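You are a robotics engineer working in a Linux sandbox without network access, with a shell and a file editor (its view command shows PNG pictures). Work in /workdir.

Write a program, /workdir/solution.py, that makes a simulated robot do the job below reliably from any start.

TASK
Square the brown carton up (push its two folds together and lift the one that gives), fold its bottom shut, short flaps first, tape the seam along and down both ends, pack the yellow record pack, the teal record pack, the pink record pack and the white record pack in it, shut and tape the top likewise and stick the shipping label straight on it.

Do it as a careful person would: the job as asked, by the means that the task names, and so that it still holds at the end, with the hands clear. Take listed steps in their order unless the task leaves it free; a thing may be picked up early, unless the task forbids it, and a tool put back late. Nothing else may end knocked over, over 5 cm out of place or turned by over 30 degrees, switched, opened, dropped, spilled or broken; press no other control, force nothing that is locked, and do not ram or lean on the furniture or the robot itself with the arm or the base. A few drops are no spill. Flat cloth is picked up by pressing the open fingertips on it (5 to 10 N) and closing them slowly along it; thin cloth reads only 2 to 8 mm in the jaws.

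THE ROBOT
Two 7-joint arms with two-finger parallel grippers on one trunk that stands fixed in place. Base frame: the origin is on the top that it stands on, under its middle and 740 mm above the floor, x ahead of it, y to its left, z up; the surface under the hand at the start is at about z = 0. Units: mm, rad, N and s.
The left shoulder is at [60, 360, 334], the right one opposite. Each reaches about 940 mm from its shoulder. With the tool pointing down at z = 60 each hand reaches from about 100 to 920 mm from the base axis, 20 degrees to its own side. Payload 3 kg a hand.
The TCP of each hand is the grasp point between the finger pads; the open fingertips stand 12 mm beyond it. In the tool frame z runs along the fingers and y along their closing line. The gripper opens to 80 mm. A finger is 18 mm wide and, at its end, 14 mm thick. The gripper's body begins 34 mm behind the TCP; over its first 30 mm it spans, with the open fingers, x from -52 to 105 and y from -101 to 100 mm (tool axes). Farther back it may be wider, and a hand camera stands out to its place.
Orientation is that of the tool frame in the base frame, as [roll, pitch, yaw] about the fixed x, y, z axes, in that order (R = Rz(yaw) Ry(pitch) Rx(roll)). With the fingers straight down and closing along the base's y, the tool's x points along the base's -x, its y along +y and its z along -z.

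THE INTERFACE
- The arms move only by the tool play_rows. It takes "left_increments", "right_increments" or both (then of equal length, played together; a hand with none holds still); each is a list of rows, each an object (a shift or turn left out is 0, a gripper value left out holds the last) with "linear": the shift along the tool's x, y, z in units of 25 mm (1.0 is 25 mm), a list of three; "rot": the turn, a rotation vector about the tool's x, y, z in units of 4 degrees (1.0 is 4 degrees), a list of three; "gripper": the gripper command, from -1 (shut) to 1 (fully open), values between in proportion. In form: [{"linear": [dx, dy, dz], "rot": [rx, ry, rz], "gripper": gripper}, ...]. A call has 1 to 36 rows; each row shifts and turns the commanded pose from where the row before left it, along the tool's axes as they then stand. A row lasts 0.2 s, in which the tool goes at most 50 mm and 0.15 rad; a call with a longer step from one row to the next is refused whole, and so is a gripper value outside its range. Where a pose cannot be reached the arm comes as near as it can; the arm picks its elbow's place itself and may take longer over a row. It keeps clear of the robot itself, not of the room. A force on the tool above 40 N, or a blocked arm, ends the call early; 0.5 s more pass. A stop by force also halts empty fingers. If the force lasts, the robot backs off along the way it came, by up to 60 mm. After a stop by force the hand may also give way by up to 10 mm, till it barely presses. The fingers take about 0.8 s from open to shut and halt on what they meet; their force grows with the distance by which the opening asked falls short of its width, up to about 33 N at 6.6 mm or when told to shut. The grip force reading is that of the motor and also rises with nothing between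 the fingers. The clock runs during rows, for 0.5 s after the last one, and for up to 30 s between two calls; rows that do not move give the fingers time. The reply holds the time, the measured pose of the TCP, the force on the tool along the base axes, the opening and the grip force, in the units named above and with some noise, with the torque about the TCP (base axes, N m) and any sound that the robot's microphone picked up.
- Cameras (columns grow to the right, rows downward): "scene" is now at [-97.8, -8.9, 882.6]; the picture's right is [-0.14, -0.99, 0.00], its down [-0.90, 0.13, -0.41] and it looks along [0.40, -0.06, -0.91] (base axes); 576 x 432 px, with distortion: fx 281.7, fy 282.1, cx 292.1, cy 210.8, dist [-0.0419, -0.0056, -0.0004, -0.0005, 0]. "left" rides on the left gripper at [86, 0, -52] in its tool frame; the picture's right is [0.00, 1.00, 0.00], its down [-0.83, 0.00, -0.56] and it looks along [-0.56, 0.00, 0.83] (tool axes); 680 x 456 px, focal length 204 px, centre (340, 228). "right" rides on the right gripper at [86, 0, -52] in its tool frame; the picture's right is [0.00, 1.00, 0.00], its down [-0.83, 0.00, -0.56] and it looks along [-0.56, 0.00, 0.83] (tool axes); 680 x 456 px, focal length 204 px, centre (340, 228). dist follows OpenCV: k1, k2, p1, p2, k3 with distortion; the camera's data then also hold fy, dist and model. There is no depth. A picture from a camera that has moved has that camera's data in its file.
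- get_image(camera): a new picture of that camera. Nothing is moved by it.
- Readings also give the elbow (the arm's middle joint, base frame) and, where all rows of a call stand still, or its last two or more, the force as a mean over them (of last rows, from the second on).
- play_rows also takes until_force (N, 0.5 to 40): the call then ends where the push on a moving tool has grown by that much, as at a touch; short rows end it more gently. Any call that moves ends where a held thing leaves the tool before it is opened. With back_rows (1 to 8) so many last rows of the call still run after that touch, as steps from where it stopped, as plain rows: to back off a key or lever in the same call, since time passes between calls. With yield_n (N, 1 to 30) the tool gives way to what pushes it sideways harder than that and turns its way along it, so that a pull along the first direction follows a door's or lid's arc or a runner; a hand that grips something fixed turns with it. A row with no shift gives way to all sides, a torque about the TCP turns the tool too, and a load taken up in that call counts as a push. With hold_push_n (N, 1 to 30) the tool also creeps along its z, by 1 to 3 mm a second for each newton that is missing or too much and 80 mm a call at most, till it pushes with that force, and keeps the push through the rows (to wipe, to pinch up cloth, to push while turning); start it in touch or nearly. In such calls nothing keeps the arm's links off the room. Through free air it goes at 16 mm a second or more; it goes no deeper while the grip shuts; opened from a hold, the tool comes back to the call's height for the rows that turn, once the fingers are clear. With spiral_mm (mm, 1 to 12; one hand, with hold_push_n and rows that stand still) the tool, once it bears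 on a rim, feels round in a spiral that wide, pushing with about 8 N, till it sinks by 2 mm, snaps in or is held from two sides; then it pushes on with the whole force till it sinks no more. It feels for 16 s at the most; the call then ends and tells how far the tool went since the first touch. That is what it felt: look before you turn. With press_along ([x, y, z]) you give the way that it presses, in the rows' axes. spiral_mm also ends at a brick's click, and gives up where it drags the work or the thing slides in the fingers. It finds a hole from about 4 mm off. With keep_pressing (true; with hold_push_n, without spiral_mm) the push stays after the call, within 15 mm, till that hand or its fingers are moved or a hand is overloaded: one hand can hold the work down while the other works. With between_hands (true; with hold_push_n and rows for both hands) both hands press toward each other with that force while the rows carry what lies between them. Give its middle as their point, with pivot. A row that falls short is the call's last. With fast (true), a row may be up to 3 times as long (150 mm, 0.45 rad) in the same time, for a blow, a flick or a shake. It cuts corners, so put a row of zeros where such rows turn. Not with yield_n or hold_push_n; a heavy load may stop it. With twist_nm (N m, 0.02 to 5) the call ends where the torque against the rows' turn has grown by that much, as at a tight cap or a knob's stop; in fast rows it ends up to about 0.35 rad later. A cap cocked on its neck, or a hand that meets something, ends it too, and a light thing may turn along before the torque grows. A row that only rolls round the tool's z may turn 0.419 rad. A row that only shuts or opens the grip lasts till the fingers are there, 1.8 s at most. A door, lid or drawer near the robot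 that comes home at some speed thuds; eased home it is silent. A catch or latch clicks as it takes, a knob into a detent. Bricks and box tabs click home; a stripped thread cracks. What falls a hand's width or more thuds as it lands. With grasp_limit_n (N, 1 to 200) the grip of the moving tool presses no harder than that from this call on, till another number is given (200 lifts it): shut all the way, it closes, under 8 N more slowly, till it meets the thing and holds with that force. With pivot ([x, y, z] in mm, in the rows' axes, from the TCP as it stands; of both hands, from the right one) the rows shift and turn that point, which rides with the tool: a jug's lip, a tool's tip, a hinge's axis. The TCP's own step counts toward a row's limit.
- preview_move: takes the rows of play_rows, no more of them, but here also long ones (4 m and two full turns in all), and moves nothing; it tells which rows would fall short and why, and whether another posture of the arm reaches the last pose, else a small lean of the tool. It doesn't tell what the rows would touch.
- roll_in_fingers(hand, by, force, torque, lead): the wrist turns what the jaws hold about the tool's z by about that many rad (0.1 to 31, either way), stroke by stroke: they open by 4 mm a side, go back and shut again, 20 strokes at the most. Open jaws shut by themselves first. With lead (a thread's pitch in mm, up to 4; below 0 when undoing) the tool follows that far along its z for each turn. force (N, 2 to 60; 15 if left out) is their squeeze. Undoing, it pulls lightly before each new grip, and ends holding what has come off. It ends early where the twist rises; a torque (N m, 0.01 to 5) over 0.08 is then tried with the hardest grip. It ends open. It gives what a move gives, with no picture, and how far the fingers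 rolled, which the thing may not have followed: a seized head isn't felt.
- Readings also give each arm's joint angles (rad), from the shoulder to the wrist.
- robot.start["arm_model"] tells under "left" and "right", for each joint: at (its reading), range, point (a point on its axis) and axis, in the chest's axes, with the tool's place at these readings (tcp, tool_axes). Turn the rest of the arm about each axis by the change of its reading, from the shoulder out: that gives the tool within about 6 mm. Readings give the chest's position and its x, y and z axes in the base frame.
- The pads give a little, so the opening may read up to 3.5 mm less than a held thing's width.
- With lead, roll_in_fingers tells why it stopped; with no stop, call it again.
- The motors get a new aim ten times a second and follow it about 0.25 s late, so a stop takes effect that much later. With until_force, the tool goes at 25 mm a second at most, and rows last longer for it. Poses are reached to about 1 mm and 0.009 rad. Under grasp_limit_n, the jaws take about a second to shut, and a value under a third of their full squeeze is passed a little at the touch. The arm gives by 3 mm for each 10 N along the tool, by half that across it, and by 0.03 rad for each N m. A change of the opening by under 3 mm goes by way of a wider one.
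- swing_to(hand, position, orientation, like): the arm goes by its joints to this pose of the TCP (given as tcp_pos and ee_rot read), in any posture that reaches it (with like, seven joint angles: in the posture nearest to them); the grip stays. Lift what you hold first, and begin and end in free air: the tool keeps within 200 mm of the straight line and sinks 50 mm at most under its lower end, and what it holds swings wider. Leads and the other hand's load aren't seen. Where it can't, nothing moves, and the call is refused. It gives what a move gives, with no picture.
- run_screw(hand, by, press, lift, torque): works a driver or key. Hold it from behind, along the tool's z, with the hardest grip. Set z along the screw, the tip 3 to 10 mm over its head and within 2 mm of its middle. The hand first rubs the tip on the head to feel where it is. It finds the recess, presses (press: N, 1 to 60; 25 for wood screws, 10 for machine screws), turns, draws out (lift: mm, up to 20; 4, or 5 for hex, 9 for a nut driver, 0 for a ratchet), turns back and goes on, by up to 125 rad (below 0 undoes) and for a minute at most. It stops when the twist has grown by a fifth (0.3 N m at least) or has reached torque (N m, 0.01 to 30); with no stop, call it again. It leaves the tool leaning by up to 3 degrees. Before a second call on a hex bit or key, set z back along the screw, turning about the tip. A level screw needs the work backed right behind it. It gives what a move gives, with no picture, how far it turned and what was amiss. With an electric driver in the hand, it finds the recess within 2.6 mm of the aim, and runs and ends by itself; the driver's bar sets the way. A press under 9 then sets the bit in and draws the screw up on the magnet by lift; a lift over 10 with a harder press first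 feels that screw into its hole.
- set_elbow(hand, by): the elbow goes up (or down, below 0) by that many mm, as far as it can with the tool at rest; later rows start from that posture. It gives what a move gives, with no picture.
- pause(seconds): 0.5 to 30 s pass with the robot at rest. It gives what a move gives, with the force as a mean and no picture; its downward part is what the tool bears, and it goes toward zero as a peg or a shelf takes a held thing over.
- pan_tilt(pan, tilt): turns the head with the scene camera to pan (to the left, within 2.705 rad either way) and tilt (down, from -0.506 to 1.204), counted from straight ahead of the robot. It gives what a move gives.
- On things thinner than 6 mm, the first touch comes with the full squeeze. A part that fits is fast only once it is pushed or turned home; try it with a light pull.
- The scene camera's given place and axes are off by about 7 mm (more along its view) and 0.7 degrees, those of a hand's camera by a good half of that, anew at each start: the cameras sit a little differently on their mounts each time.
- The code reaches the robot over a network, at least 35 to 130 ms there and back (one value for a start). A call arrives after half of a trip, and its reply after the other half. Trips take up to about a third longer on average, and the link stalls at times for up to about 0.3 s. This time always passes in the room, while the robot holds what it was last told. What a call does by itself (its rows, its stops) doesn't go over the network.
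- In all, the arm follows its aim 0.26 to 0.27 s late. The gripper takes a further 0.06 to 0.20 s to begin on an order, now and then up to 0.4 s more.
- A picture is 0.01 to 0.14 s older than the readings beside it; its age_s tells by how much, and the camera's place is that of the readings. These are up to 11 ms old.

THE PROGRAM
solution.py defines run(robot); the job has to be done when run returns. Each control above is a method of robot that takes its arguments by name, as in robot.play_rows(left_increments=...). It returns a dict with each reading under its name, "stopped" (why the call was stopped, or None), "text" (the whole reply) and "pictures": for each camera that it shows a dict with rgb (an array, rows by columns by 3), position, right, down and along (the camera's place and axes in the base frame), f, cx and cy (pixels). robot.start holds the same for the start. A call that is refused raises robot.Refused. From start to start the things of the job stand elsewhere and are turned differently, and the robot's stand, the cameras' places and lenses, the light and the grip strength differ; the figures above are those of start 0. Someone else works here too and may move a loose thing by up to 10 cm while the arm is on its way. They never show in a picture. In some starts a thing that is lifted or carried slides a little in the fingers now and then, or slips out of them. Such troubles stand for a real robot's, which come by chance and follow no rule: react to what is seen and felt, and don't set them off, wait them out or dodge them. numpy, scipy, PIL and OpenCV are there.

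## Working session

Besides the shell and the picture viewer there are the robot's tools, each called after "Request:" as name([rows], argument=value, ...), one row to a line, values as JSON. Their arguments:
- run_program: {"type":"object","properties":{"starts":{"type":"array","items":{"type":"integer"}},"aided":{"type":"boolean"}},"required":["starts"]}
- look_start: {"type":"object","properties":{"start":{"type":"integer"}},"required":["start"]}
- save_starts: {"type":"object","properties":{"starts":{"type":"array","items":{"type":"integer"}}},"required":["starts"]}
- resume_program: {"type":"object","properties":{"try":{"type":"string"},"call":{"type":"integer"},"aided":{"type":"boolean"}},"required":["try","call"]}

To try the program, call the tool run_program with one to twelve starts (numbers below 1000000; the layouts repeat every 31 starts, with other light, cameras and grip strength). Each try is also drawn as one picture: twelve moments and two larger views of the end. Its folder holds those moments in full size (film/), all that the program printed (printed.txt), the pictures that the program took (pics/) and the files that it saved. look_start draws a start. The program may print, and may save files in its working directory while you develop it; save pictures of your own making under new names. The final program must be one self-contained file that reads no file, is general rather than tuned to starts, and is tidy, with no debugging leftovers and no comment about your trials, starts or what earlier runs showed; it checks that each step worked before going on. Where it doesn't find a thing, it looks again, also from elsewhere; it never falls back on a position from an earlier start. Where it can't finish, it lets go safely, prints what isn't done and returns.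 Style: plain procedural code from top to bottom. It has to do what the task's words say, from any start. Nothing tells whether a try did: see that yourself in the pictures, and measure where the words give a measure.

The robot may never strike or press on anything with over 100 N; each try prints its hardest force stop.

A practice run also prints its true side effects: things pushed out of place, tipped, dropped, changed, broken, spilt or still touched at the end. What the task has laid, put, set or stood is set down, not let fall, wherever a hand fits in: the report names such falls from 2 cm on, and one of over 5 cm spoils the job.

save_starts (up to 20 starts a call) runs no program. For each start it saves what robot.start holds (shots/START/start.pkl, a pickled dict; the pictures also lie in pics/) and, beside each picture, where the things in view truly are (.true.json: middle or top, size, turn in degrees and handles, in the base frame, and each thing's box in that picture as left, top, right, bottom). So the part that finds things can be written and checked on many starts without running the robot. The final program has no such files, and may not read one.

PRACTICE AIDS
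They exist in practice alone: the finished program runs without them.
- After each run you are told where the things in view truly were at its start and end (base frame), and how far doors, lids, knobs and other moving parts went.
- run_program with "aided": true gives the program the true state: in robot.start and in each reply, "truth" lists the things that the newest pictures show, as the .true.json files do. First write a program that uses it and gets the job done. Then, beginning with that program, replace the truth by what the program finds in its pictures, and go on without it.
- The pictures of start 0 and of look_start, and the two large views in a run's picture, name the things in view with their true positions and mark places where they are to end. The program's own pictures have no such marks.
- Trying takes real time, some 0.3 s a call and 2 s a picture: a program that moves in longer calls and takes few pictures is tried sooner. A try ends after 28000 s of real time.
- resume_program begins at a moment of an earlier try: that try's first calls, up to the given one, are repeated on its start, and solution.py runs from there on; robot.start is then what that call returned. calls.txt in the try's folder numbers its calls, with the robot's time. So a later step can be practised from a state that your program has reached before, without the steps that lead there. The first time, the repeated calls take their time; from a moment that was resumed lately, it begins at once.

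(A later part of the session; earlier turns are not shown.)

Request:
run_program(starts=[131,142,144,137,136,133,138,143,125,145,146,140], aided=true)

```text
start 131: the program ran to its end; ended at 1130 s after 576 calls; force stops 0; side effects: none; picture: runs/075_start131/film.png
truly, at the start (base frame, mm): yellow record pack middle [89.0, 155.0, 92.0], turned -88.0 degrees; brown carton inside top [67.0, -90.0, 94.0], turned -90.0 degrees; teal record pack middle [169.0, 159.0, 92.0], turned -91.0 degrees; pink record pack middle [249.0, 155.0, 92.0], turned -90.0 degrees; white record pack middle [329.0, 159.0, 92.0], turned -92.0 degrees; shipping label middle [274.0, -470.0, 75.0], turned -90.0 degrees; leaflet middle [490.0, -180.0, 133.0], turned -90.0 degrees
truly, at the end (base frame, mm): brown carton middle [368.0, 60.0, 105.0], turned -88.0 degrees; shipping label middle [324.0, 63.0, 210.0], turned 2.0 degrees; red tape gun middle [106.0, -597.0, 29.0], turned -2.0 degrees; label feeder middle [300.0, -470.0, 38.0], turned -90.0 degrees
truly, parts that move: brown carton back top flap turns from 90 (shut) to 0 (open) degrees: 0 at the start, -128.1 to 90.3 on the way, 89.8 at the end; brown carton left top flap turns from 90 (shut) to 0 (open) degrees: 0 at the start, 0 to 90.6 on the way, 89.7 at the end; brown carton front top flap turns from 90 (shut) to 0 (open) degrees: 0 at the start, -128 to 90.3 on the way, 90 at the end; brown carton back wall turns from 90 (shut) to 0 (open) degrees: 178 at the start, 45.8 to 178 on the way, 90.2 at the end; brown carton left wall turns from 90 (shut) to 0 (open) degrees: 2 at the start, 2 to 134.2 on the way, 89.8 at the end; brown carton right wall turns from 90 (shut) to 0 (open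) degrees: 2 at the start, 2 to 134.2 on the way, 89.8 at the end; brown carton back bottom flap turns from 90 (shut) to 0 (open) degrees: 0 at the start, 0 to 90.1 on the way, 90 at the end; brown carton left bottom flap turns from 90 (shut) to 0 (open) degrees: 0 at the start, 0 to 92.4 on the way, 89.7 at the end

start 142: the program ran to its end; ended at 1172 s after 582 calls; force stops 0; side effects: none; picture: runs/075_start142/film.png
truly, at the start (base frame, mm): brown carton middle [225.0, -136.0, 2.0], turned -110.0 degrees; yellow record pack middle [97.0, 125.0, 92.0], turned -77.0 degrees; brown carton inside top [133.0, -103.0, 94.0], turned -110.0 degrees; teal record pack middle [217.0, 153.0, 92.0], turned -112.0 degrees; pink record pack middle [307.0, 151.0, 92.0], turned -94.0 degrees; white record pack middle [423.0, 157.0, 92.0], turned -84.0 degrees; shipping label middle [362.0, -468.0, 75.0], turned -93.0 degrees; label feeder middle [388.0, -470.0, 38.0], turned -93.0 degrees; leaflet middle [539.0, -162.0, 133.0], turned -90.0 degrees; brown carton back top flap middle [305.0, -355.0, 12.0], turned to 0.0 degrees (shut 90.0, open 0.0); brown carton front top flap middle [365.0, -186.0, 2.0], turned to 0.0 degrees (shut 90.0, open 0.0); brown carton left top flap middle [366.0, -170.0, 9.0], turned to 0.0 degrees (shut 90.0, open 0.0)
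truly, at the end (base frame, mm): brown carton middle [412.0, 74.0, 105.0], turned -85.0 degrees; shipping label middle [367.0, 72.0, 210.0], turned 3.0 degrees; red tape gun middle [147.0, -518.0, 29.0], turned -2.0 degrees; label feeder middle [388.0, -470.0, 38.0], turned -93.0 degrees
truly, parts that move: brown carton back top flap turns from 90 (shut) to 0 (open) degrees: 0 at the start, -129.2 to 90.1 on the way, 89.6 at the end; brown carton front top flap turns from 90 (shut) to 0 (open) degrees: 0 at the start, -129.3 to 90.3 on the way, 90 at the end; brown carton left top flap turns from 90 (shut) to 0 (open) degrees: 0 at the start, 0 to 90.7 on the way, 89.7 at the end; brown carton left wall turns from 90 (shut) to 0 (open) degrees: 2 at the start, 2 to 133.7 on the way, 89.8 at the end; brown carton back wall turns from 90 (shut) to 0 (open) degrees: 178 at the start, 46.3 to 178 on the way, 90.2 at the end; brown carton left bottom flap turns from 90 (shut) to 0 (open) degrees: 0 at the start, 0 to 93.4 on the way, 89.7 at the end; brown carton front bottom flap turns from 90 (shut) to 0 (open) degrees: 0 at the start, 0 to 90.2 on the way, 89.9 at the end; brown carton right top flap turns from 90 (shut) to 0 (open) degrees: -0 at the start, -0 to 91.4 on the way, 89.7 at the end

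start 144: the program ran to its end; ended at 1162 s after 584 calls; force stops 0; side effects: none; picture: runs/075_start144/film.png
truly, at the start (base frame, mm): yellow record pack middle [84.0, 123.0, 92.0], turned -96.0 degrees; brown carton inside top [115.0, -111.0, 94.0], turned -91.0 degrees; teal record pack middle [211.0, 142.0, 92.0], turned -86.0 degrees; pink record pack middle [305.0, 129.0, 92.0], turned -101.0 degrees; white record pack middle [408.0, 188.0, 92.0], turned -109.0 degrees; shipping label middle [412.0, -483.0, 75.0], turned -109.0 degrees; leaflet middle [533.0, -168.0, 133.0], turned -88.0 degrees; brown carton back top flap middle [359.0, -294.0, 12.0], turned to 0.0 degrees (shut 90.0, open 0.0); brown carton front top flap middle [361.0, -114.0, 2.0], turned to 0.0 degrees (shut 90.0, open 0.0); brown carton left top flap middle [357.0, -98.0, 9.0], turned to 0.0 degrees (shut 90.0, open 0.0); label feeder middle [437.0, -492.0, 38.0], turned -109.0 degrees
truly, at the end (base frame, mm): brown carton middle [412.0, 69.0, 105.0], turned -87.0 degrees; shipping label middle [368.0, 70.0, 210.0], turned 4.0 degrees; red tape gun middle [188.0, -518.0, 29.0], turned -3.0 degrees; label feeder middle [437.0, -492.0, 38.0], turned -109.0 degrees
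truly, parts that move: brown carton back top flap turns from 90 (shut) to 0 (open) degrees: 0 at the start, -128.2 to 90.3 on the way, 89.7 at the end; brown carton front top flap turns from 90 (shut) to 0 (open) degrees: 0 at the start, -129.2 to 90.2 on the way, 90 at the end; brown carton left top flap turns from 90 (shut) to 0 (open) degrees: 0 at the start, 0 to 91.5 on the way, 89.7 at the end; brown carton left wall turns from 90 (shut) to 0 (open) degrees: 2 at the start, 2 to 133.3 on the way, 89.8 at the end; brown carton back wall turns from 90 (shut) to 0 (open) degrees: 178 at the start, 46.7 to 178 on the way, 90.2 at the end; brown carton left bottom flap turns from 90 (shut) to 0 (open) degrees: 0 at the start, 0 to 94.1 on the way, 89.7 at the end; brown carton front bottom flap turns from 90 (shut) to 0 (open) degrees: 0 at the start, -1.5 to 90.3 on the way, 90 at the end; brown carton back bottom flap turns from 90 (shut) to 0 (open) degrees: 0 at the start, -1.5 to 90.3 on the way, 90 at the end

start 137: the program ran to its end; ended at 1069 s after 545 calls; force stops 0; side effects: none; picture: runs/075_start137/film.png
truly, at the start (base frame, mm): yellow record pack middle [126.0, 170.0, 92.0], turned -70.0 degrees; brown carton inside top [116.0, -23.0, 94.0], turned -105.0 degrees; teal record pack middle [216.0, 235.0, 92.0], turned -102.0 degrees; pink record pack middle [313.0, 220.0, 92.0], turned -95.0 degrees; white record pack middle [404.0, 241.0, 92.0], turned -80.0 degrees; shipping label middle [415.0, -424.0, 75.0], turned -106.0 degrees; leaflet middle [548.0, -107.0, 133.0], turned -90.0 degrees
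truly, at the end (base frame, mm): brown carton middle [400.0, 53.0, 105.0], turned -90.0 degrees; shipping label middle [355.0, 55.0, 210.0], turned -1.0 degrees; red tape gun middle [223.0, -594.0, 29.0], turned 1.0 degrees; label feeder middle [440.0, -431.0, 38.0], turned -106.0 degrees; guide pillar middle [129.0, -1050.0, 53.0], turned 90.0 degrees
truly, parts that move: brown carton back top flap turns from 90 (shut) to 0 (open) degrees: 0 at the start, -128.2 to 90.3 on the way, 89.8 at the end; brown carton left top flap turns from 90 (shut) to 0 (open) degrees: 0 at the start, 0 to 91 on the way, 89.7 at the end; brown carton front top flap turns from 90 (shut) to 0 (open) degrees: 0 at the start, -128.4 to 90.3 on the way, 90 at the end; brown carton back wall turns from 90 (shut) to 0 (open) degrees: 178 at the start, 46.4 to 178 on the way, 90.2 at the end; brown carton left wall turns from 90 (shut) to 0 (open) degrees: 2 at the start, 2 to 133.6 on the way, 89.8 at the end; brown carton left bottom flap turns from 90 (shut) to 0 (open) degrees: 0 at the start, 0 to 93.4 on the way, 89.7 at the end; brown carton back bottom flap turns from 90 (shut) to 0 (open) degrees: 0 at the start, -1.5 to 90.3 on the way, 90 at the end; brown carton right top flap turns from 90 (shut) to 0 (open) degrees: -0 at the start, -0 to 90.5 on the way, 89.7 at the end

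start 136: the program ran to its end; ended at 1168 s after 571 calls; force stops 0; side effects: none; picture: runs/075_start136/film.png
truly, at the start (base frame, mm): brown carton middle [218.0, -87.0, 2.0], turned -92.0 degrees; yellow record pack middle [82.0, 162.0, 92.0], turned -92.0 degrees; brown carton inside top [121.0, -83.0, 94.0], turned -92.0 degrees; teal record pack middle [182.0, 184.0, 92.0], turned -88.0 degrees; pink record pack middle [289.0, 162.0, 92.0], turned -101.0 degrees; white record pack middle [401.0, 169.0, 92.0], turned -82.0 degrees; shipping label middle [290.0, -450.0, 75.0], turned -84.0 degrees; leaflet middle [522.0, -262.0, 133.0], turned -91.0 degrees; brown carton back top flap middle [360.0, -273.0, 12.0], turned to 0.0 degrees (shut 90.0, open 0.0); label feeder middle [316.0, -447.0, 38.0], turned -84.0 degrees
truly, at the end (base frame, mm): brown carton middle [410.0, 70.0, 105.0], turned -85.0 degrees; shipping label middle [366.0, 68.0, 210.0], turned 4.0 degrees; red tape gun middle [204.0, -641.0, 29.0], turned -2.0 degrees; label feeder middle [316.0, -447.0, 38.0], turned -84.0 degrees; guide pillar middle [129.0, -1100.0, 53.0], turned 90.0 degrees
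truly, parts that move: brown carton back top flap turns from 90 (shut) to 0 (open) degrees: 0 at the start, -129.6 to 90.3 on the way, 89.9 at the end; brown carton left top flap turns from 90 (shut) to 0 (open) degrees: 0 at the start, 0 to 91.6 on the way, 89.7 at the end; brown carton front top flap turns from 90 (shut) to 0 (open) degrees: 0 at the start, -128.5 to 90.3 on the way, 90 at the end; brown carton back wall turns from 90 (shut) to 0 (open) degrees: 178 at the start, 46.3 to 178 on the way, 90.2 at the end; brown carton left wall turns from 90 (shut) to 0 (open) degrees: 2 at the start, 2 to 133.7 on the way, 89.8 at the end; brown carton left bottom flap turns from 90 (shut) to 0 (open) degrees: 0 at the start, 0 to 93 on the way, 89.7 at the end; brown carton back bottom flap turns from 90 (shut) to 0 (open) degrees: 0 at the start, -0.2 to 90 on the way, 90 at the end; brown carton right wall turns from 90 (shut) to 0 (open) degrees: 2 at the start, 2 to 133.7 on the way, 89.8 at the end

start 133: the program ran to its end; ended at 1407 s after 725 calls; force stops 0; side effects: none; picture: runs/075_start133/film.png
truly, at the start (base frame, mm): yellow record pack middle [113.0, 161.0, 92.0], turned -91.0 degrees; brown carton inside top [136.0, -76.0, 94.0], turned -90.0 degrees; teal record pack middle [204.0, 188.0, 92.0], turned -109.0 degrees; pink record pack middle [300.0, 185.0, 92.0], turned -96.0 degrees; white record pack middle [426.0, 148.0, 92.0], turned -63.0 degrees; shipping label middle [392.0, -501.0, 75.0], turned -75.0 degrees; leaflet middle [540.0, -175.0, 133.0], turned -88.0 degrees; brown carton back top flap middle [383.0, -255.0, 12.0], turned to 0.0 degrees (shut 90.0, open 0.0); brown carton left top flap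 middle [378.0, -60.0, 9.0], turned to 0.0 degrees (shut 90.0, open 0.0); brown carton front top flap middle [382.0, -75.0, 2.0], turned to 0.0 degrees (shut 90.0, open 0.0)
truly, at the end (base frame, mm): brown carton middle [411.0, 69.0, 105.0], turned -86.0 degrees; shipping label middle [368.0, 67.0, 210.0], turned 3.0 degrees; red tape gun middle [139.0, -562.0, 29.0], turned -1.0 degrees; label feeder middle [417.0, -494.0, 38.0], turned -75.0 degrees
truly, parts that move: brown carton back top flap turns from 90 (shut) to 0 (open) degrees: 0 at the start, -128.2 to 90.3 on the way, 89.9 at the end; brown carton left top flap turns from 90 (shut) to 0 (open) degrees: 0 at the start, 0 to 90.6 on the way, 89.7 at the end; brown carton front top flap turns from 90 (shut) to 0 (open) degrees: 0 at the start, -128.3 to 90.3 on the way, 90 at the end; brown carton back wall turns from 90 (shut) to 0 (open) degrees: 178 at the start, 46.3 to 178 on the way, 90.2 at the end; brown carton left wall turns from 90 (shut) to 0 (open) degrees: 2 at the start, 2 to 133.7 on the way, 89.8 at the end; brown carton back bottom flap turns from 90 (shut) to 0 (open) degrees: 0 at the start, 0 to 90.3 on the way, 90 at the end; brown carton left bottom flap turns from 90 (shut) to 0 (open) degrees: 0 at the start, 0 to 94 on the way, 89.7 at the end; brown carton front bottom flap turns from 90 (shut) to 0 (open) degrees: 0 at the start, 0 to 90.3 on the way, 90 at the end
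Trouble in finding the things: stopped (left hand): the arm was blocked; the commanded pose is now the measured one
Trouble in shutting and taping the bottom: it slipped out of the fingers
Trouble in shutting and taping the bottom: it slipped out of the fingers

start 138: the program ran to its end; ended at 1183 s after 599 calls; force stops 0; side effects: none; picture: runs/075_start138/film.png
truly, at the start (base frame, mm): yellow record pack middle [107.0, 128.0, 92.0], turned -63.0 degrees; brown carton inside top [108.0, -85.0, 94.0], turned -101.0 degrees; teal record pack middle [213.0, 179.0, 92.0], turned -95.0 degrees; pink record pack middle [305.0, 201.0, 92.0], turned -86.0 degrees; white record pack middle [423.0, 179.0, 92.0], turned -83.0 degrees; shipping label middle [359.0, -489.0, 75.0], turned -81.0 degrees; leaflet middle [543.0, -182.0, 133.0], turned -91.0 degrees; brown carton back top flap middle [315.0, -309.0, 12.0], turned to 0.0 degrees (shut 90.0, open 0.0); label feeder middle [385.0, -485.0, 38.0], turned -81.0 degrees; brown carton front top flap middle [350.0, -132.0, 2.0], turned to 0.0 degrees (shut 90.0, open 0.0); brown carton left top flap middle [349.0, -117.0, 9.0], turned to 0.0 degrees (shut 90.0, open 0.0)
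truly, at the end (base frame, mm): brown carton middle [402.0, 60.0, 105.0], turned -88.0 degrees; shipping label middle [358.0, 60.0, 210.0], turned 1.0 degrees; red tape gun middle [142.0, -545.0, 29.0], turned 15.0 degrees; label feeder middle [385.0, -485.0, 38.0], turned -81.0 degrees
truly, parts that move: brown carton back top flap turns from 90 (shut) to 0 (open) degrees: 0 at the start, -128.6 to 90.3 on the way, 89.9 at the end; brown carton front top flap turns from 90 (shut) to 0 (open) degrees: 0 at the start, -127.4 to 90.3 on the way, 90 at the end; brown carton left top flap turns from 90 (shut) to 0 (open) degrees: 0 at the start, 0 to 91 on the way, 89.7 at the end; brown carton left wall turns from 90 (shut) to 0 (open) degrees: 2 at the start, 2 to 133.4 on the way, 89.8 at the end; brown carton back wall turns from 90 (shut) to 0 (open) degrees: 178 at the start, 46.6 to 178 on the way, 90.2 at the end; brown carton left bottom flap turns from 90 (shut) to 0 (open) degrees: 0 at the start, 0 to 94.3 on the way, 89.7 at the end; brown carton front bottom flap turns from 90 (shut) to 0 (open) degrees: 0 at the start, 0 to 90.2 on the way, 90 at the end; brown carton right top flap turns from 90 (shut) to 0 (open) degrees: -0 at the start, -0 to 91 on the way, 89.7 at the end
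Trouble in packing the white pack: the white pack does not meet the bottom of the carton

start 143: the program ran to its end; ended at 1151 s after 579 calls; force stops 0; side effects: none; picture: runs/075_start143/film.png
truly, at the start (base frame, mm): yellow record pack middle [141.0, 177.0, 92.0], turned -109.0 degrees; brown carton inside top [104.0, -69.0, 94.0], turned -93.0 degrees; teal record pack middle [241.0, 152.0, 92.0], turned -94.0 degrees; pink record pack middle [315.0, 176.0, 92.0], turned -87.0 degrees; white record pack middle [408.0, 140.0, 92.0], turned -79.0 degrees; shipping label middle [363.0, -510.0, 75.0], turned -93.0 degrees; leaflet middle [526.0, -206.0, 133.0], turned -93.0 degrees; brown carton back top flap middle [340.0, -261.0, 12.0], turned to 0.0 degrees (shut 90.0, open 0.0)
truly, at the end (base frame, mm): brown carton middle [405.0, 59.0, 105.0], turned -88.0 degrees; shipping label middle [361.0, 59.0, 210.0], turned 1.0 degrees; red tape gun middle [145.0, -550.0, 29.0], turned -2.0 degrees; label feeder middle [389.0, -511.0, 38.0], turned -93.0 degrees
truly, parts that move: brown carton back top flap turns from 90 (shut) to 0 (open) degrees: 0 at the start, -128.4 to 90.3 on the way, 89.8 at the end; brown carton left top flap turns from 90 (shut) to 0 (open) degrees: 0 at the start, 0 to 91.3 on the way, 89.7 at the end; brown carton front top flap turns from 90 (shut) to 0 (open) degrees: 0 at the start, -127.6 to 90.3 on the way, 90 at the end; brown carton back wall turns from 90 (shut) to 0 (open) degrees: 178 at the start, 46.3 to 178 on the way, 90.2 at the end; brown carton left wall turns from 90 (shut) to 0 (open) degrees: 2 at the start, 2 to 133.7 on the way, 89.8 at the end; brown carton back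 bottom flap turns from 90 (shut) to 0 (open) degrees: 0 at the start, 0 to 90.3 on the way, 90 at the end; brown carton left bottom flap turns from 90 (shut) to 0 (open) degrees: 0 at the start, 0 to 93.1 on the way, 89.7 at the end; brown carton front bottom flap turns from 90 (shut) to 0 (open) degrees: 0 at the start, 0 to 90.2 on the way, 90 at the end

start 125: the program ran to its end; ended at 1092 s after 560 calls; force stops 0; side effects: none; picture: runs/075_start125/film.png
truly, at the start (base frame, mm): yellow record pack middle [120.0, 104.0, 92.0], turned -96.0 degrees; brown carton inside top [91.0, -180.0, 94.0], turned -76.0 degrees; teal record pack middle [202.0, 82.0, 92.0], turned -103.0 degrees; pink record pack middle [310.0, 154.0, 92.0], turned -82.0 degrees; white record pack middle [430.0, 108.0, 92.0], turned -99.0 degrees; shipping label middle [374.0, -548.0, 75.0], turned -119.0 degrees; label feeder middle [397.0, -561.0, 38.0], turned -119.0 degrees; leaflet middle [538.0, -239.0, 133.0], turned -87.0 degrees; brown carton right top flap middle [372.0, -313.0, 5.0], turned to -0.0 degrees (shut 90.0, open 0.0); brown carton back top flap middle [373.0, -297.0, 12.0], turned to 0.0 degrees (shut 90.0, open 0.0); brown carton back wall middle [228.0, -332.0, 12.0], turned to 178.0 degrees (shut 90.0, open 0.0)
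truly, at the end (base frame, mm): brown carton middle [410.0, 72.0, 105.0], turned -86.0 degrees; shipping label middle [367.0, 70.0, 210.0], turned 4.0 degrees; red tape gun middle [142.0, -626.0, 29.0], turned -3.0 degrees; label feeder middle [397.0, -561.0, 38.0], turned -119.0 degrees
truly, parts that move: brown carton right top flap turns from 90 (shut) to 0 (open) degrees: -0 at the start, -0 to 90.2 on the way, 89.7 at the end; brown carton back top flap turns from 90 (shut) to 0 (open) degrees: 0 at the start, -128.4 to 90.2 on the way, 89.8 at the end; brown carton back wall turns from 90 (shut) to 0 (open) degrees: 178 at the start, 46.4 to 178 on the way, 90.2 at the end; brown carton front top flap turns from 90 (shut) to 0 (open) degrees: 0 at the start, -129 to 90.3 on the way, 90 at the end; brown carton left top flap turns from 90 (shut) to 0 (open) degrees: 0 at the start, 0 to 90.9 on the way, 89.7 at the end; brown carton left wall turns from 90 (shut) to 0 (open) degrees: 2 at the start, 2 to 133.6 on the way, 89.8 at the end; brown carton left bottom flap turns from 90 (shut) to 0 (open) degrees: 0 at the start, 0 to 93.5 on the way, 89.7 at the end; brown carton front bottom flap turns from 90 (shut) to 0 (open) degrees: 0 at the start, -1.1 to 90.1 on the way, 90 at the end

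start 145: the program ran to its end; ended at 1150 s after 593 calls; force stops 0; side effects: none; picture: runs/075_start145/film.png
truly, at the start (base frame, mm): yellow record pack middle [132.0, 146.0, 92.0], turned -76.0 degrees; brown carton inside top [90.0, -133.0, 94.0], turned -97.0 degrees; teal record pack middle [215.0, 135.0, 92.0], turned -85.0 degrees; pink record pack middle [285.0, 142.0, 92.0], turned -89.0 degrees; white record pack middle [406.0, 95.0, 92.0], turned -75.0 degrees; shipping label middle [369.0, -536.0, 75.0], turned -109.0 degrees; leaflet middle [523.0, -235.0, 133.0], turned -92.0 degrees
truly, at the end (base frame, mm): brown carton middle [409.0, 63.0, 105.0], turned -88.0 degrees; shipping label middle [363.0, 63.0, 210.0], turned 1.0 degrees; red tape gun middle [134.0, -568.0, 29.0], turned 0.0 degrees; label feeder middle [394.0, -545.0, 38.0], turned -109.0 degrees
truly, parts that move: brown carton left top flap turns from 90 (shut) to 0 (open) degrees: 0 at the start, 0 to 90.6 on the way, 89.7 at the end; brown carton front top flap turns from 90 (shut) to 0 (open) degrees: 0 at the start, -128.6 to 90.3 on the way, 90 at the end; brown carton left wall turns from 90 (shut) to 0 (open) degrees: 2 at the start, 2 to 133.9 on the way, 89.8 at the end; brown carton back top flap turns from 90 (shut) to 0 (open) degrees: 0 at the start, -128.3 to 90.3 on the way, 89.9 at the end; brown carton back wall turns from 90 (shut) to 0 (open) degrees: 178 at the start, 46.1 to 178 on the way, 90.2 at the end; brown carton left bottom flap turns from 90 (shut) to 0 (open) degrees: 0 at the start, 0 to 93.8 on the way, 89.7 at the end; brown carton front bottom flap turns from 90 (shut) to 0 (open) degrees: 0 at the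 start, 0 to 90.2 on the way, 90 at the end; brown carton right top flap turns from 90 (shut) to 0 (open) degrees: -0 at the start, -0 to 90.6 on the way, 89.7 at the end

start 146: the program ran to its end; ended at 1177 s after 607 calls; force stops 1, the hardest at 48 N; side effects: none; picture: runs/075_start146/film.png
truly, at the start (base frame, mm): yellow record pack middle [98.0, 80.0, 92.0], turned -76.0 degrees; brown carton inside top [79.0, -138.0, 94.0], turned -97.0 degrees; teal record pack middle [233.0, 126.0, 92.0], turned -100.0 degrees; pink record pack middle [304.0, 149.0, 92.0], turned -94.0 degrees; white record pack middle [399.0, 89.0, 92.0], turned -72.0 degrees; shipping label middle [387.0, -526.0, 75.0], turned -99.0 degrees; label feeder middle [412.0, -530.0, 38.0], turned -99.0 degrees; leaflet middle [537.0, -235.0, 133.0], turned -91.0 degrees; brown carton back top flap middle [301.0, -347.0, 12.0], turned to 0.0 degrees (shut 90.0, open 0.0)
truly, at the end (base frame, mm): brown carton middle [420.0, 73.0, 105.0], turned -87.0 degrees; shipping label middle [376.0, 70.0, 210.0], turned 2.0 degrees; red tape gun middle [158.0, -620.0, 29.0], turned 16.0 degrees; label feeder middle [412.0, -530.0, 38.0], turned -99.0 degrees
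truly, parts that move: brown carton back top flap turns from 90 (shut) to 0 (open) degrees: 0 at the start, -127.5 to 90.2 on the way, 89.9 at the end; brown carton left top flap turns from 90 (shut) to 0 (open) degrees: 0 at the start, 0 to 90.3 on the way, 89.7 at the end; brown carton front top flap turns from 90 (shut) to 0 (open) degrees: 0 at the start, -129.6 to 90.3 on the way, 90 at the end; brown carton back wall turns from 90 (shut) to 0 (open) degrees: 178 at the start, 46.1 to 178 on the way, 90.2 at the end; brown carton left wall turns from 90 (shut) to 0 (open) degrees: 2 at the start, 2 to 133.9 on the way, 89.8 at the end; brown carton left bottom flap turns from 90 (shut) to 0 (open) degrees: 0 at the start, 0 to 93.7 on the way, 89.7 at the end; brown carton front bottom flap turns from 90 (shut) to 0 (open) degrees: 0 at the start, -1.5 to 90.2 on the way, 90 at the end; brown carton right top flap turns from 90 (shut) to 0 (open) degrees: -0 at the start, -0 to 90.3 on the way, 89.7 at the end
Trouble in shutting and taping the bottom: the carton is not where the hand should press on it

start 140: the program ran to its end; ended at 1152 s after 569 calls; force stops 0; side effects: none; picture: runs/075_start140/film.png
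truly, at the start (base frame, mm): yellow record pack middle [118.0, 153.0, 92.0], turned -67.0 degrees; brown carton inside top [88.0, -73.0, 94.0], turned -91.0 degrees; teal record pack middle [233.0, 209.0, 92.0], turned -88.0 degrees; pink record pack middle [312.0, 190.0, 92.0], turned -84.0 degrees; white record pack middle [403.0, 190.0, 92.0], turned -107.0 degrees; shipping label middle [259.0, -462.0, 75.0], turned -69.0 degrees; leaflet middle [537.0, -216.0, 133.0], turned -88.0 degrees; brown carton back top flap middle [330.0, -257.0, 12.0], turned to 0.0 degrees (shut 90.0, open 0.0)
truly, at the end (base frame, mm): brown carton middle [396.0, 51.0, 105.0], turned -91.0 degrees; shipping label middle [356.0, 53.0, 210.0], turned -1.0 degrees; red tape gun middle [250.0, -610.0, 29.0], turned 1.0 degrees; label feeder middle [283.0, -453.0, 38.0], turned -69.0 degrees
truly, parts that move: brown carton back top flap turns from 90 (shut) to 0 (open) degrees: 0 at the start, -128.6 to 90.3 on the way, 89.9 at the end; brown carton left top flap turns from 90 (shut) to 0 (open) degrees: 0 at the start, 0 to 90.2 on the way, 89.7 at the end; brown carton front top flap turns from 90 (shut) to 0 (open) degrees: 0 at the start, -127.7 to 90.3 on the way, 90 at the end; brown carton back wall turns from 90 (shut) to 0 (open) degrees: 178 at the start, 46.3 to 178 on the way, 90.2 at the end; brown carton left wall turns from 90 (shut) to 0 (open) degrees: 2 at the start, 2 to 133.7 on the way, 89.8 at the end; brown carton back bottom flap turns from 90 (shut) to 0 (open) degrees: 0 at the start, 0 to 90.3 on the way, 90 at the end; brown carton left bottom flap turns from 90 (shut) to 0 (open) degrees: 0 at the start, 0 to 92.3 on the way, 89.7 at the end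; brown carton right top flap turns from 90 (shut) to 0 (open) degrees: -0 at the start, -0 to 90 on the way, 89.7 at the end
```

```bash
cd /workdir; cp solution.py dev/old/solution_075.py; cp -r src dev/old/src_075; cd dev; python3 sw.py '075*' | tail -30 | cut -c1-200; cd ..; grep -E "PRINT|STOP|leant" runs/075_*/log.txt | grep -v "the push on\|has grown\|touch" | cut -c1-260
```

```text
2167 [889 711 439  92  15   3   6  12]
131 attempt/tape l [-0.9 -0.1  0.2  2.6  0.   1.4  0.6] [-1.6  0.   0.4  2.3 -0.1  1.2 -0. ] miss0.28 t2.1 big0.8 own177 mate470 post243 lim0.76 dev22
133 attempt/survey l [ 0.1 -0.1  0.1  2.   0.   1.2  0.1] [-0.7  0.1 -0.2  2.2  0.1  1.5  0.1] miss0.72 t0.9 big0.8 own291 mate272 post211 lim0.85 dev74
133 ttempt/retreat l [ 0.  -0.   0.   1.9  0.   1.3  0.1] [-0.9  0.1  0.1  2.2  0.1  1.4 -0.2] miss0.92 t0.9 big0.9 own303 mate350 post212 lim0.87 dev48
133 ttempt/retreat l [ 0.  -0.   0.   1.9  0.   1.3  0.1] [-0.9  0.1  0.1  2.2  0.1  1.4 -0.2] miss0.91 t1.0 big0.9 own302 mate470 post212 lim0.87 dev48
133 attempt/survey l [-0.  -0.  -0.   2.   0.   1.3  0.1] [-1.1  0.   0.3  2.2 -0.2  1.6 -0.5] miss0.71 t2.9 big1.1 own292 mate470 post212 lim0.86 dev51
133 attempt/tape r [-0.1 -0.8 -1.7  2.6  2.6 -0.6 -1.3] [-0.4 -0.4 -1.3  2.7  1.7  0.4 -1.4] miss0.98 t0.8 big1.0 own79 mate238 post212 lim0.37 dev56
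133 attempt/tape r [-0.1 -0.8 -1.6  2.7  2.6 -0.6 -1.3] [-0.2 -0.6 -1.4  2.7  1.6  0.1 -1.5] miss1.00 t0.8 big1.0 own78 mate246 post212 lim0.35 dev44
133 attempt/tape r [-0.1 -0.8 -1.7  2.6  2.7 -0.6 -1.3] [-0.4 -0.5 -1.2  2.7  1.6  0.2 -1.2] miss9.00 t-3.2 big1.1 own80 mate250 post213 lim0.38 dev55
133 attempt/tape r [-0.1 -0.8 -1.6  2.7  2.6 -0.6 -1.2] [-0.5 -0.3 -0.8  2.7  1.9  0.2 -1.3] miss9.00 t-2.7 big0.9 own78 mate238 post212 lim0.37 dev71
133 attempt/tape r [-1.3 -0.1 -0.2  2.6  1.3  1.  -1.4] [-1.8 -0.   0.6  2.3  0.6  1.5 -1.7] miss0.28 t2.0 big0.8 own215 mate261 post243 lim0.70 dev24
136 dy/lay_gun/hop r [-2.1  0.5  1.9  2.6  0.7  1.5 -0.6] [-2.3 -0.1  1.   2.6  0.5  1.4 -0. ] miss9.00 t-0.0 big0.9 own115 mate528 post231 lim0.43 dev74
136 de/lay_gun/hop r [-1.7  0.   0.3  2.3  1.1  1.4 -0.9] [-1.4  0.   0.   2.4  1.1  1.1 -0.5] miss0.31 t1.4 big0.4 own289 mate561 post243 lim0.69 dev1
137 attempt/survey l [-0.  -0.3  0.   2.3  0.   1.1 -0. ] [-1.3  0.   0.3  2.1 -0.1  1.2 -0.4] miss0.28 t2.3 big1.2 own295 mate357 post212 lim0.92 dev55
137 attempt/tape r [-0.2 -1.1 -0.8  2.9  1.9 -0.2 -1.5] [ 0.  -0.7 -0.6  2.7  1.6  0.4 -1.6] miss9.00 t-0.0 big0.6 own76 mate239 post212 lim0.37 dev42
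137 attempt/tape r [-1.1 -0.2 -0.1  2.5  0.9  1.2 -1.7] [-1.5  0.   0.5  2.2  0.5  1.7 -2. ] miss0.26 t1.6 big0.5 own228 mate251 post237 lim0.82 dev11
138 dy/lay_gun/hop r [ 0.2 -0.1 -1.5  2.6  1.4  0.2 -0.9] [ 0.5 -0.4 -2.   2.6  2.7 -0.4 -1.2] miss9.00 t-0.0 big1.3 own102 mate473 post211 lim0.15 dev53
138 dy/lay_gun/hop r [ 0.2 -0.1 -1.5  2.6  1.4  0.2 -0.9] [ 0.4 -0.2 -1.7  2.6  2.1 -0.1 -1. ] miss9.00 t-0.0 big0.6 own130 mate473 post211 lim0.41 dev15
138 dy/lay_gun/hop r [-1.6  0.   0.9  2.4 -0.   2.1 -2.2] [-1.5 -0.   0.1  2.3  0.3  1.8 -1.9] miss0.35 t2.1 big0.7 own122 mate568 post243 lim0.71 dev13
138 empt/lay_label r [-1.   0.2 -0.   1.9 -0.9  1.3 -1.5] [-0.3 -0.  -1.   2.1 -0.5  1.1 -1. ] miss0.28 t2.3 big0.9 own315 mate292 post217 lim0.93 dev8
140 attempt/survey l [ 0.  -0.1  0.   2.2  0.   1.   0.1] [-0.8 -0.  -0.1  2.1 -0.3  1.4 -0.2] miss0.35 t2.0 big0.9 own313 mate354 post211 lim0.90 dev77
143 attempt/tape r [-0.  -0.8 -1.6  2.6  2.6 -0.5 -1.1] [-0.4 -0.3 -1.3  2.7  1.5  0.5 -1.4] miss9.00 t-2.1 big1.1 own86 mate239 post212 lim0.37 dev71
143 dy/lay_gun/hop r [-2.2  0.6  1.4  2.2  0.5  2.1 -2.8] [-2.4  0.6  0.5  2.1  1.4  1.9 -3. ] miss9.00 t-0.0 big0.9 own140 mate523 post226 lim0.46 dev83
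143 empt/lay_label r [-1.8  0.1  0.8  2.3 -0.4  1.6 -2. ] [-1.3  0.   0.1  2.3 -0.4  1.5 -1.7] miss0.27 t1.9 big0.7 own264 mate313 post243 lim0.75 dev3
144 attempt/tape r [-0.  -0.8 -1.5  2.7  2.6 -0.5 -1. ] [-0.6 -0.6 -0.9  2.6  1.9 -0.1 -2.5] miss9.00 t-3.3 big1.5 own63 mate236 post200 lim0.39 dev30
144 dy/lay_gun/hop r [-1.4 -0.2 -0.   2.6  2.   0.1 -2.3] [-0.9 -0.5 -0.9  2.7  2.  -0.1 -1.8] miss9.00 t-0.0 big0.9 own117 mate522 post187 lim0.35 dev33
145 attempt/tape r [-1.2 -0.2 -0.7  2.6  1.4  1.1 -2.1] [-1.9  0.   0.1  2.3  0.9  1.7 -2.3] miss0.29 t1.8 big0.7 own199 mate250 post224 lim0.76 dev15
146 label/hop_both r [ 0.5  0.4 -1.5  2.5  0.8  1.6  1.8] [ 0.1 -0.1 -0.8  2.6  0.5  1.6  0.8] miss9.00 t-2.3 big0.9 own132 mate349 post211 lim0.45 dev17
146 label/hop_both r [-0.8 -0.   1.3  2.4 -0.1  1.6 -1.1] [-1.4  0.3  1.8  2.4 -0.1  1.8 -1.8] miss9.00 t-0.0 big0.7 own127 mate126 post198 lim0.67 dev12
runs/075_start131/log.txt:#537 1059 attempt/wipe_label/stroke/slide l(297,82,225) F(0,0,1) w0  STOP stopped in row 14 (left hand): the arm was blocked (arm near the robot's body); the commanded pose is now the  
runs/075_start131/log.txt:#538 1060 attempt/wipe_label/stroke/slide l(297,88,225) F(-1,2,2) w0  STOP stopped in row 3 (left hand): the arm was blocked (hand on something outside); the commanded pose is now the m 
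runs/075_start131/log.txt:#539 1060 attempt/wipe_label/stroke/slide l(297,88,225) F(0,0,1) w0  STOP stopped in row 1 (left hand): the arm was blocked (hand on something outside); the commanded pose is now the m 
runs/075_start133/log.txt:#4 2 attempt/survey  STOP stopped (left hand): the arm was blocked; the commanded pose is now the measured one {'the left wrist leant on something, up to 100 N': '', 'MISSED': [0.7, -0.2, 0.2, -0.2, -0.1, -0.2, 0.0]}
runs/075_start133/log.txt:PRINT Trouble in finding the things: stopped (left hand): the arm was blocked; the commanded pose is now the measured one
runs/075_start133/log.txt:#6 6 attempt/retreat l(587,353,394) F(0,0,0) w80  STOP stopped in row 4 (left hand): the arm was blocked (hand on something outside); the commanded pose is now the m {'the left wrist leant on something, up to 30 N': ''}
runs/075_start133/log.txt:#7 7 attempt/retreat l(586,354,395) F(0,0,0) w80 r(456,-167,488) F(-1,0,0) w80  STOP stopped in row 3 (left hand): the arm was blocked (hand on something outside); the commanded pose is now the m {'the left wrist leant on something, u
runs/075_start133/log.txt:#8 8 attempt/retreat  STOP stopped (left hand): the arm was blocked; the commanded pose is now the measured one {'the left wrist leant on something, up to 18 N': '', 'hardest press of base, trunk or arm so far': '43 N', 'MISSED': [0.9
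runs/075_start133/log.txt:#10 13 attempt/retreat   {'the left wrist leant on something, up to 5 N': '', 'hardest press of base, trunk or arm so far': '43 N'}
runs/075_start133/log.txt:#11 14 attempt/retreat  STOP stopped (left hand): the arm was blocked; the commanded pose is now the measured one {'the left wrist leant on something, up to 26 N': '', 'hardest press of base, trunk or arm so far': '43 N', 'MISSED': [0
runs/075_start133/log.txt:#15 18 attempt/survey   {'the left wrist leant on something, up to 6 N': '', 'hardest press of base, trunk or arm so far': '43 N', 'MISSED': [0.7, 0.0, -0.7, 0.0, 0.0, -0.0, -0.0]}
runs/075_start133/log.txt:#251 473 attempt/tape  STOP stopped (right hand): the held thing left the tool; the commanded pose is now the measured one {'hardest press of base, trunk or arm so far': '43 N', 'MISSED': [0.3, -0.4, -0.3, -0.0, 0.9, -1.0, 0.2]}
runs/075_start133/log.txt:PRINT Trouble in shutting and taping the bottom: it slipped out of the fingers
runs/075_start133/log.txt:#319 612 attempt/tape  STOP stopped (right hand): the held thing left the tool; the commanded pose is now the measured one {'hardest press of base, trunk or arm so far': '43 N', 'MISSED': [0.2, -0.2, -0.3, -0.0, 1.0, -0.7, 0.3]}
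runs/075_start133/log.txt:PRINT Trouble in shutting and taping the bottom: it slipped out of the fingers
runs/075_start138/log.txt:PRINT Trouble in packing the white pack: the white pack does not meet the bottom of the carton
runs/075_start146/log.txt:PRINT Trouble in shutting and taping the bottom: the carton is not where the hand should press on it
runs/075_start146/log.txt:#434 862 attempt/shut.fold_near l(249,70,280) F(-6,1,3) w80 bT=26 STOP stopped in row 13 (left hand): the force on the tool passed its limit at 48 N (the readings are from after the 
```

View /workdir/runs/075_start146/film.png

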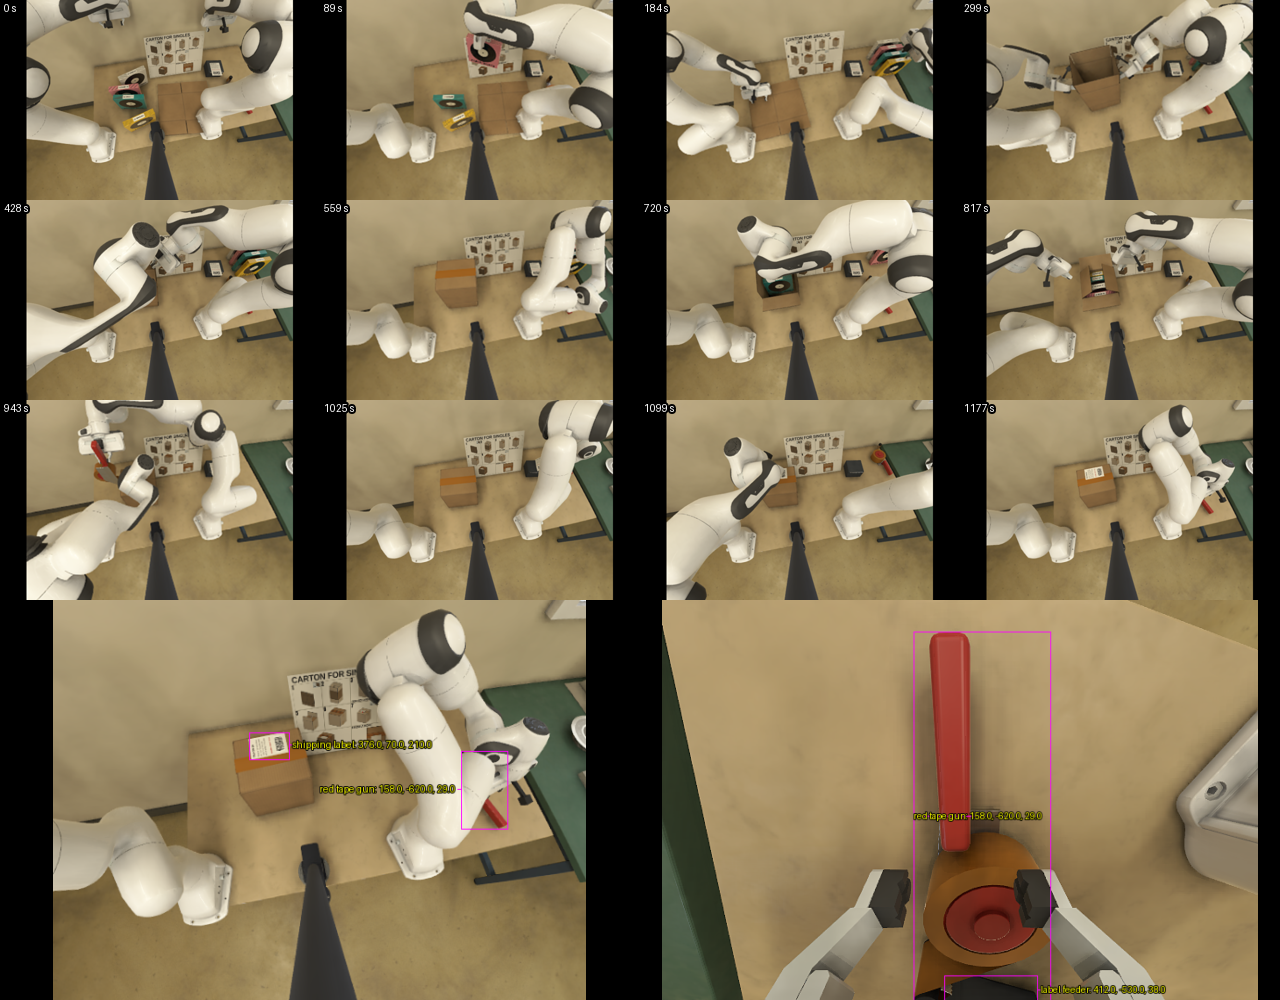

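```bash
cd /workdir; head -24 runs/075_start133/log.txt | cut -c1-330; head -5 runs/075_start133/swings.txt | cut -c1-400; cat src/z_dev.py | head -80 | cut -c1-200; sed -n 1,30p dev/rec.py
```

```text
    see#3 table [ 296. -179.] -0 sh24 [-4.  1. -0.]
#4 2 attempt/survey  STOP stopped (left hand): the arm was blocked; the commanded pose is now the measured one {'the left wrist leant on something, up to 100 N': '', 'MISSED': [0.7, -0.2, 0.2, -0.2, -0.1, -0.2, 0.0]}
PRINT Trouble in finding the things: stopped (left hand): the arm was blocked; the commanded pose is now the measured one
#5 4 attempt/retreat r(456,-167,488) F(0,0,0) w80   
#6 6 attempt/retreat l(587,353,394) F(0,0,0) w80  STOP stopped in row 4 (left hand): the arm was blocked (hand on something outside); the commanded pose is now the m {'the left wrist leant on something, up to 30 N': ''}
#7 7 attempt/retreat l(586,354,395) F(0,0,0) w80 r(456,-167,488) F(-1,0,0) w80  STOP stopped in row 3 (left hand): the arm was blocked (hand on something outside); the commanded pose is now the m {'the left wrist leant on something, up to 43 N': '', 'hardest press of base, trunk or arm so far': '43 N'}
#8 8 attempt/retreat  STOP stopped (left hand): the arm was blocked; the commanded pose is now the measured one {'the left wrist leant on something, up to 18 N': '', 'hardest press of base, trunk or arm so far': '43 N', 'MISSED': [0.9, -0.2, -0.1, -0.2, -0.1, -0.1, 0.4]}
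#9 11 attempt/retreat bw=178  {'hardest press of base, trunk or arm so far': '43 N'}
#10 13 attempt/retreat   {'the left wrist leant on something, up to 5 N': '', 'hardest press of base, trunk or arm so far': '43 N'}
#11 14 attempt/retreat  STOP stopped (left hand): the arm was blocked; the commanded pose is now the measured one {'the left wrist leant on something, up to 26 N': '', 'hardest press of base, trunk or arm so far': '43 N', 'MISSED': [0.9, -0.2, -0.1, -0.2, -0.1, -0.1, 0.4]}
    see#14 table [ 299. -180.] -0 sh28 [-1.  0. -0.]
#15 18 attempt/survey   {'the left wrist leant on something, up to 6 N': '', 'hardest press of base, trunk or arm so far': '43 N', 'MISSED': [0.7, 0.0, -0.7, 0.0, 0.0, -0.0, -0.0]}
#16 20 attempt/survey   {'hardest press of base, trunk or arm so far': '43 N'}
#17 22 attempt/survey   {'hardest press of base, trunk or arm so far': '43 N'}
#18 24 attempt/survey/from_above/hop   {'hardest press of base, trunk or arm so far': '43 N'}
#19 26 attempt/survey/from_above/hop   {'hardest press of base, trunk or arm so far': '43 N'}
#21 29 attempt/survey/from_above/hop   {'hardest press of base, trunk or arm so far': '43 N'}
    see#23 leaflet [ 518. -177.] -88 sh47 [218.   3.   2.]
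    see#23 gun [ 141. -556.] -1 sh53 [-159. -376.   -1.]
    see#23 carton [ 234. -166.] -90 sh28 [-66.  14.   0.]
    see#23 yellow [113. 161.] -90 sh40 [-187.  341.   -0.]
    see#23 teal [203. 189.] -109 sh43 [-97. 369. -19.]
    see#23 pink [300. 186.] -96 sh48 [ -0. 366.  -6.]
    see#23 feeder [ 391. -501.] -165 sh55 [  91. -321.   15.]
['attempt/survey', 'left', [0.075, -0.059, 0.072, 1.963, 0.005, 1.236, 0.147], [-0.712, 0.116, -0.172, 2.186, 0.089, 1.485, 0.11], [0.237, -0.379, 0.192, 2.262, 0.073, 1.253, 0.391], 1.598536073, 2.5, [0.007, -0.038, 0.002, 1.995, 0.01, 1.265, 0.143]]
['attempt/retreat', 'left', [0.007, -0.049, 0.002, 1.946, 0.01, 1.337, 0.143], [-0.914, 0.136, 0.099, 2.166, 0.126, 1.433, -0.22], [0.23, -0.38, 0.182, 2.061, 0.068, 1.456, 0.391], 7.507097744000001, 8.4, [0.005, -0.049, 0.0, 1.948, 0.009, 1.337, 0.14]]
['attempt/retreat', 'right', [0.23, -0.38, 0.183, 2.061, 0.068, 1.457, 0.393], [0.117, -0.222, -0.812, 2.404, -0.053, 1.451, -0.07], [0.005, -0.049, 0.0, 1.948, 0.009, 1.337, 0.14], 8.519219186, 11.1, [0.063, -0.215, -0.761, 2.407, -0.044, 1.447, -0.086]]
['attempt/retreat', 'right', [0.063, -0.215, -0.761, 2.407, -0.044, 1.447, -0.086], [0.15, -0.3, -1.6, 2.1, -0.3, 1.1, -0.6], [0.005, -0.049, 0.0, 1.948, 0.009, 1.337, 0.14], 11.101204903, 13.2, [0.157, -0.305, -1.606, 2.094, -0.304, 1.108, -0.6]]
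['attempt/retreat', 'left', [0.005, -0.049, 0.0, 1.948, 0.009, 1.337, 0.14], [-0.916, 0.136, 0.097, 2.167, 0.126, 1.433, -0.222], [0.157, -0.305, -1.606, 2.094, -0.304, 1.108, -0.6], 13.524831448999999, 14.5, [-0.003, -0.049, -0.009, 1.955, 0.007, 1.335, 0.131]]


import sys, pickle, traceback, time
np.set_printoptions(precision=1, suppress=True, linewidth=200)
DEV = dict(n=0, truth={}, fresh={}, was={})
def log(*a):
    with open('log.txt', 'a') as f: print(*a, file=f)
def where():
    out = []; f = sys._getframe(1)
    while f:
        n = f.f_code.co_name
        if f.f_globals.get('DEV') is DEV and n not in ('where', 'command', 'play', 'go', 'shift', 'run', 'look', 'dev_look', 'swing', 'take_best', 'travel', '<genexpr>', '<listcomp>', '<module>', 'par
            out.append(n + ('.' + f.f_locals['name'] if isinstance(f.f_locals.get('name'), str) and n in ('shut', 'park', 'stow') else ''))
        f = f.f_back
    return '/'.join(out[::-1])
def keep(r):
    DEV['n'] += 1; DEV['fresh'] = {t['name']: t for t in r.get('truth', [])}; DEV['truth'].update(DEV['fresh']); out = []
    for n, t in sorted(DEV['fresh'].items()):
        if 'now' in t:
            if abs(t['now'] - DEV['was'].get(n, 0)) > 2.5: DEV['was'][n] = t['now']; out.append('%s=%.0f' % (''.join(w[0] for w in n.split()[2:]).replace('tf', 'T').replace('bf', 'B'), t['now']))
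        elif n in ('brown carton inside', 'leaflet', 'label feeder') or n.split()[0] in THINGS or n.split()[-1] in THINGS:
            c = vec(*t.get('centre', t.get('top')), 2 * t['yaw'])
            if np.abs(c - DEV['was'].setdefault(n, c)).max() > 3: DEV['was'][n] = c; out.append('%s(%d,%d,%d y%d)' % ('box' if 'carton' in n else n.split()[0].upper(), *c[:3], t['yaw']))
    return ' '.join(out)
def true_upright(T, z):
    s = 1 if z < 250 else -1; A = []; B = []
    for side, o, d in (('front', s, 91.5), ('back', -s, 91.5), ('left', 1j, 107), ('right', -1j, 107)):
        for part in (' wall', ' top flap', ' bottom flap'):
            t = T.get(('brown carton ' + side + part).replace(' front wall', ''))
            if t: A.append(o * (d - (0 if part == ' wall' else 45 * sin(t['now'])))); B.append(complex(*t['centre'][:2]))
    A, B = np.array(A), np.array(B)
    if len(A) < 2 or A.std() < 35: return
    w = np.sum((B - B.mean()) * (A - A.mean()).conj()); w /= abs(w); c = B.mean() - w * A.mean(); u = -1j * w
    return vec(c.real, c.imag, z), vec(u.real, u.imag, 0)
def dev_look(c):
    r = STATE['robot'].get_image(camera=c); s = keep(r); pic = r['pictures'][c]
    if s: log('#%d look' % DEV['n'], s)
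    pickle.dump(dict(cam=c, tag=where(), pic=dict(pic, rgb=cv2.imencode('.png', pic['rgb'])[1]), truth=DEV['fresh'], known=DEV['truth'], things=THINGS, places=PLACES, mounts=MOUNTS, load=LOAD, aim=AIM
    return prepared(c, pic)
if '_t' not in globals():
    def look(*cameras): return [dev_look(c) for c in cameras]
    _locate, _share_of = locate, share_of
    def locate(name, *a, **k):
        b = _locate(name, *a, **k); log('    see#%d' % DEV['n'], name, b['pose'][0][:2].round(), '%.0f' % azimuth(b['pose'][1][:, 0]), 'sh%.0f' % (100 * b['share']), b['values'].round()); return b
    def share_of(c, *a):
        v = _share_of(c, *a); log('    share#%d' % DEV['n'], c, '%.2f' % v); return 1 if DEV.get('lenient') else v
KNOWN = ['stops so far', 'stopped', 'text', 'time_s', 'chest position', 'chest axes', 'head pan, tilt', 'truth', 'pictures'] + [h + k for h in (L, R) for k in ('_tcp_pos', '_ee_rot', '_ft_force', '_wr
_command = command
def command(name, **a):
    sw = name == 'swing_to' and [where(), a['hand'], joints(a['hand']).tolist(), np.round(a['like'], 3).tolist(), joints(other(a['hand'])).tolist(), STATE['readings']['time_s'] + time.process_time() -
    try: return _command(name, **a)
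    except STATE['robot'].Refused as e: log('  REFUSED', where(), e); a = None; raise
    finally:
        DEV['cpu'] = time.process_time()
        if sw:
            with open('swings.txt', 'a') as f: f.write(repr(sw + [STATE['readings']['time_s'], a and joints(sw[1]).tolist()]) + '\n')
        if a:
            r = STATE['readings']; s = keep(r)
            hs = [h for h in (L, R) if h + '_increments' in a]
            extra = {k[:70]: str(r[k])[:40] for k in r if k not in KNOWN and 'allow' not in k and not k.startswith('stopped')}
            stop = r['stopped'] and ('touch' if "row's line" in r['stopped'] else 'STOP ' + r['stopped'][:110])
            if name == 'swing_to' and np.abs(joints(a['hand']) - a['like']).max() > .25: extra['MISSED'] = (joints(a['hand']) - a['like']).round(1).tolist()
            if hs or extra or stop or s:
                log('#%d %d %s' % (DEV['n'], r['time_s'], where()), *['%s(%.0f,%.0f,%.0f) F(%d,%d,%d) w%.0f' % (h[0], *measured(h)[0], *force(h).round(), width(h)) for h in hs], s, stop or '', extra o
_take_best = take_best
def take_best(options, work):
    c = min(o[0] for o in options)
    if c > .5: log('  COST %.2f' % c, where())
    return _take_best(options, work)
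_run = run
def print(*a, file=None, _p=print):
    _p(*a, file=file)
    if not file: log('PRINT', *a)
def run(robot):
    keep(robot.start); DEV['n'] = 0
    try: _run(robot)
    except Exception: log(traceback.format_exc()[-900:])
    look(SCENE); log('END cpu %.0f' % time.process_time())
import pickle, glob, cv2, numpy as np
def load(f):
    d = pickle.load(open(f, 'rb')); p = d['pic']; p['rgb'] = cv2.imdecode(p['rgb'], 1); d['file'] = f
    for k in ('position', 'right', 'down', 'along'): p[k] = np.array(p[k], float)
    return d
def files(run): return sorted(glob.glob(f'/workdir/runs/{run}/rec_*.pkl'))
def index(run): return [(f[-7:-4], *[pickle.load(open(f, 'rb'))[k] for k in ('cam', 'tag')]) for f in files(run)]
```

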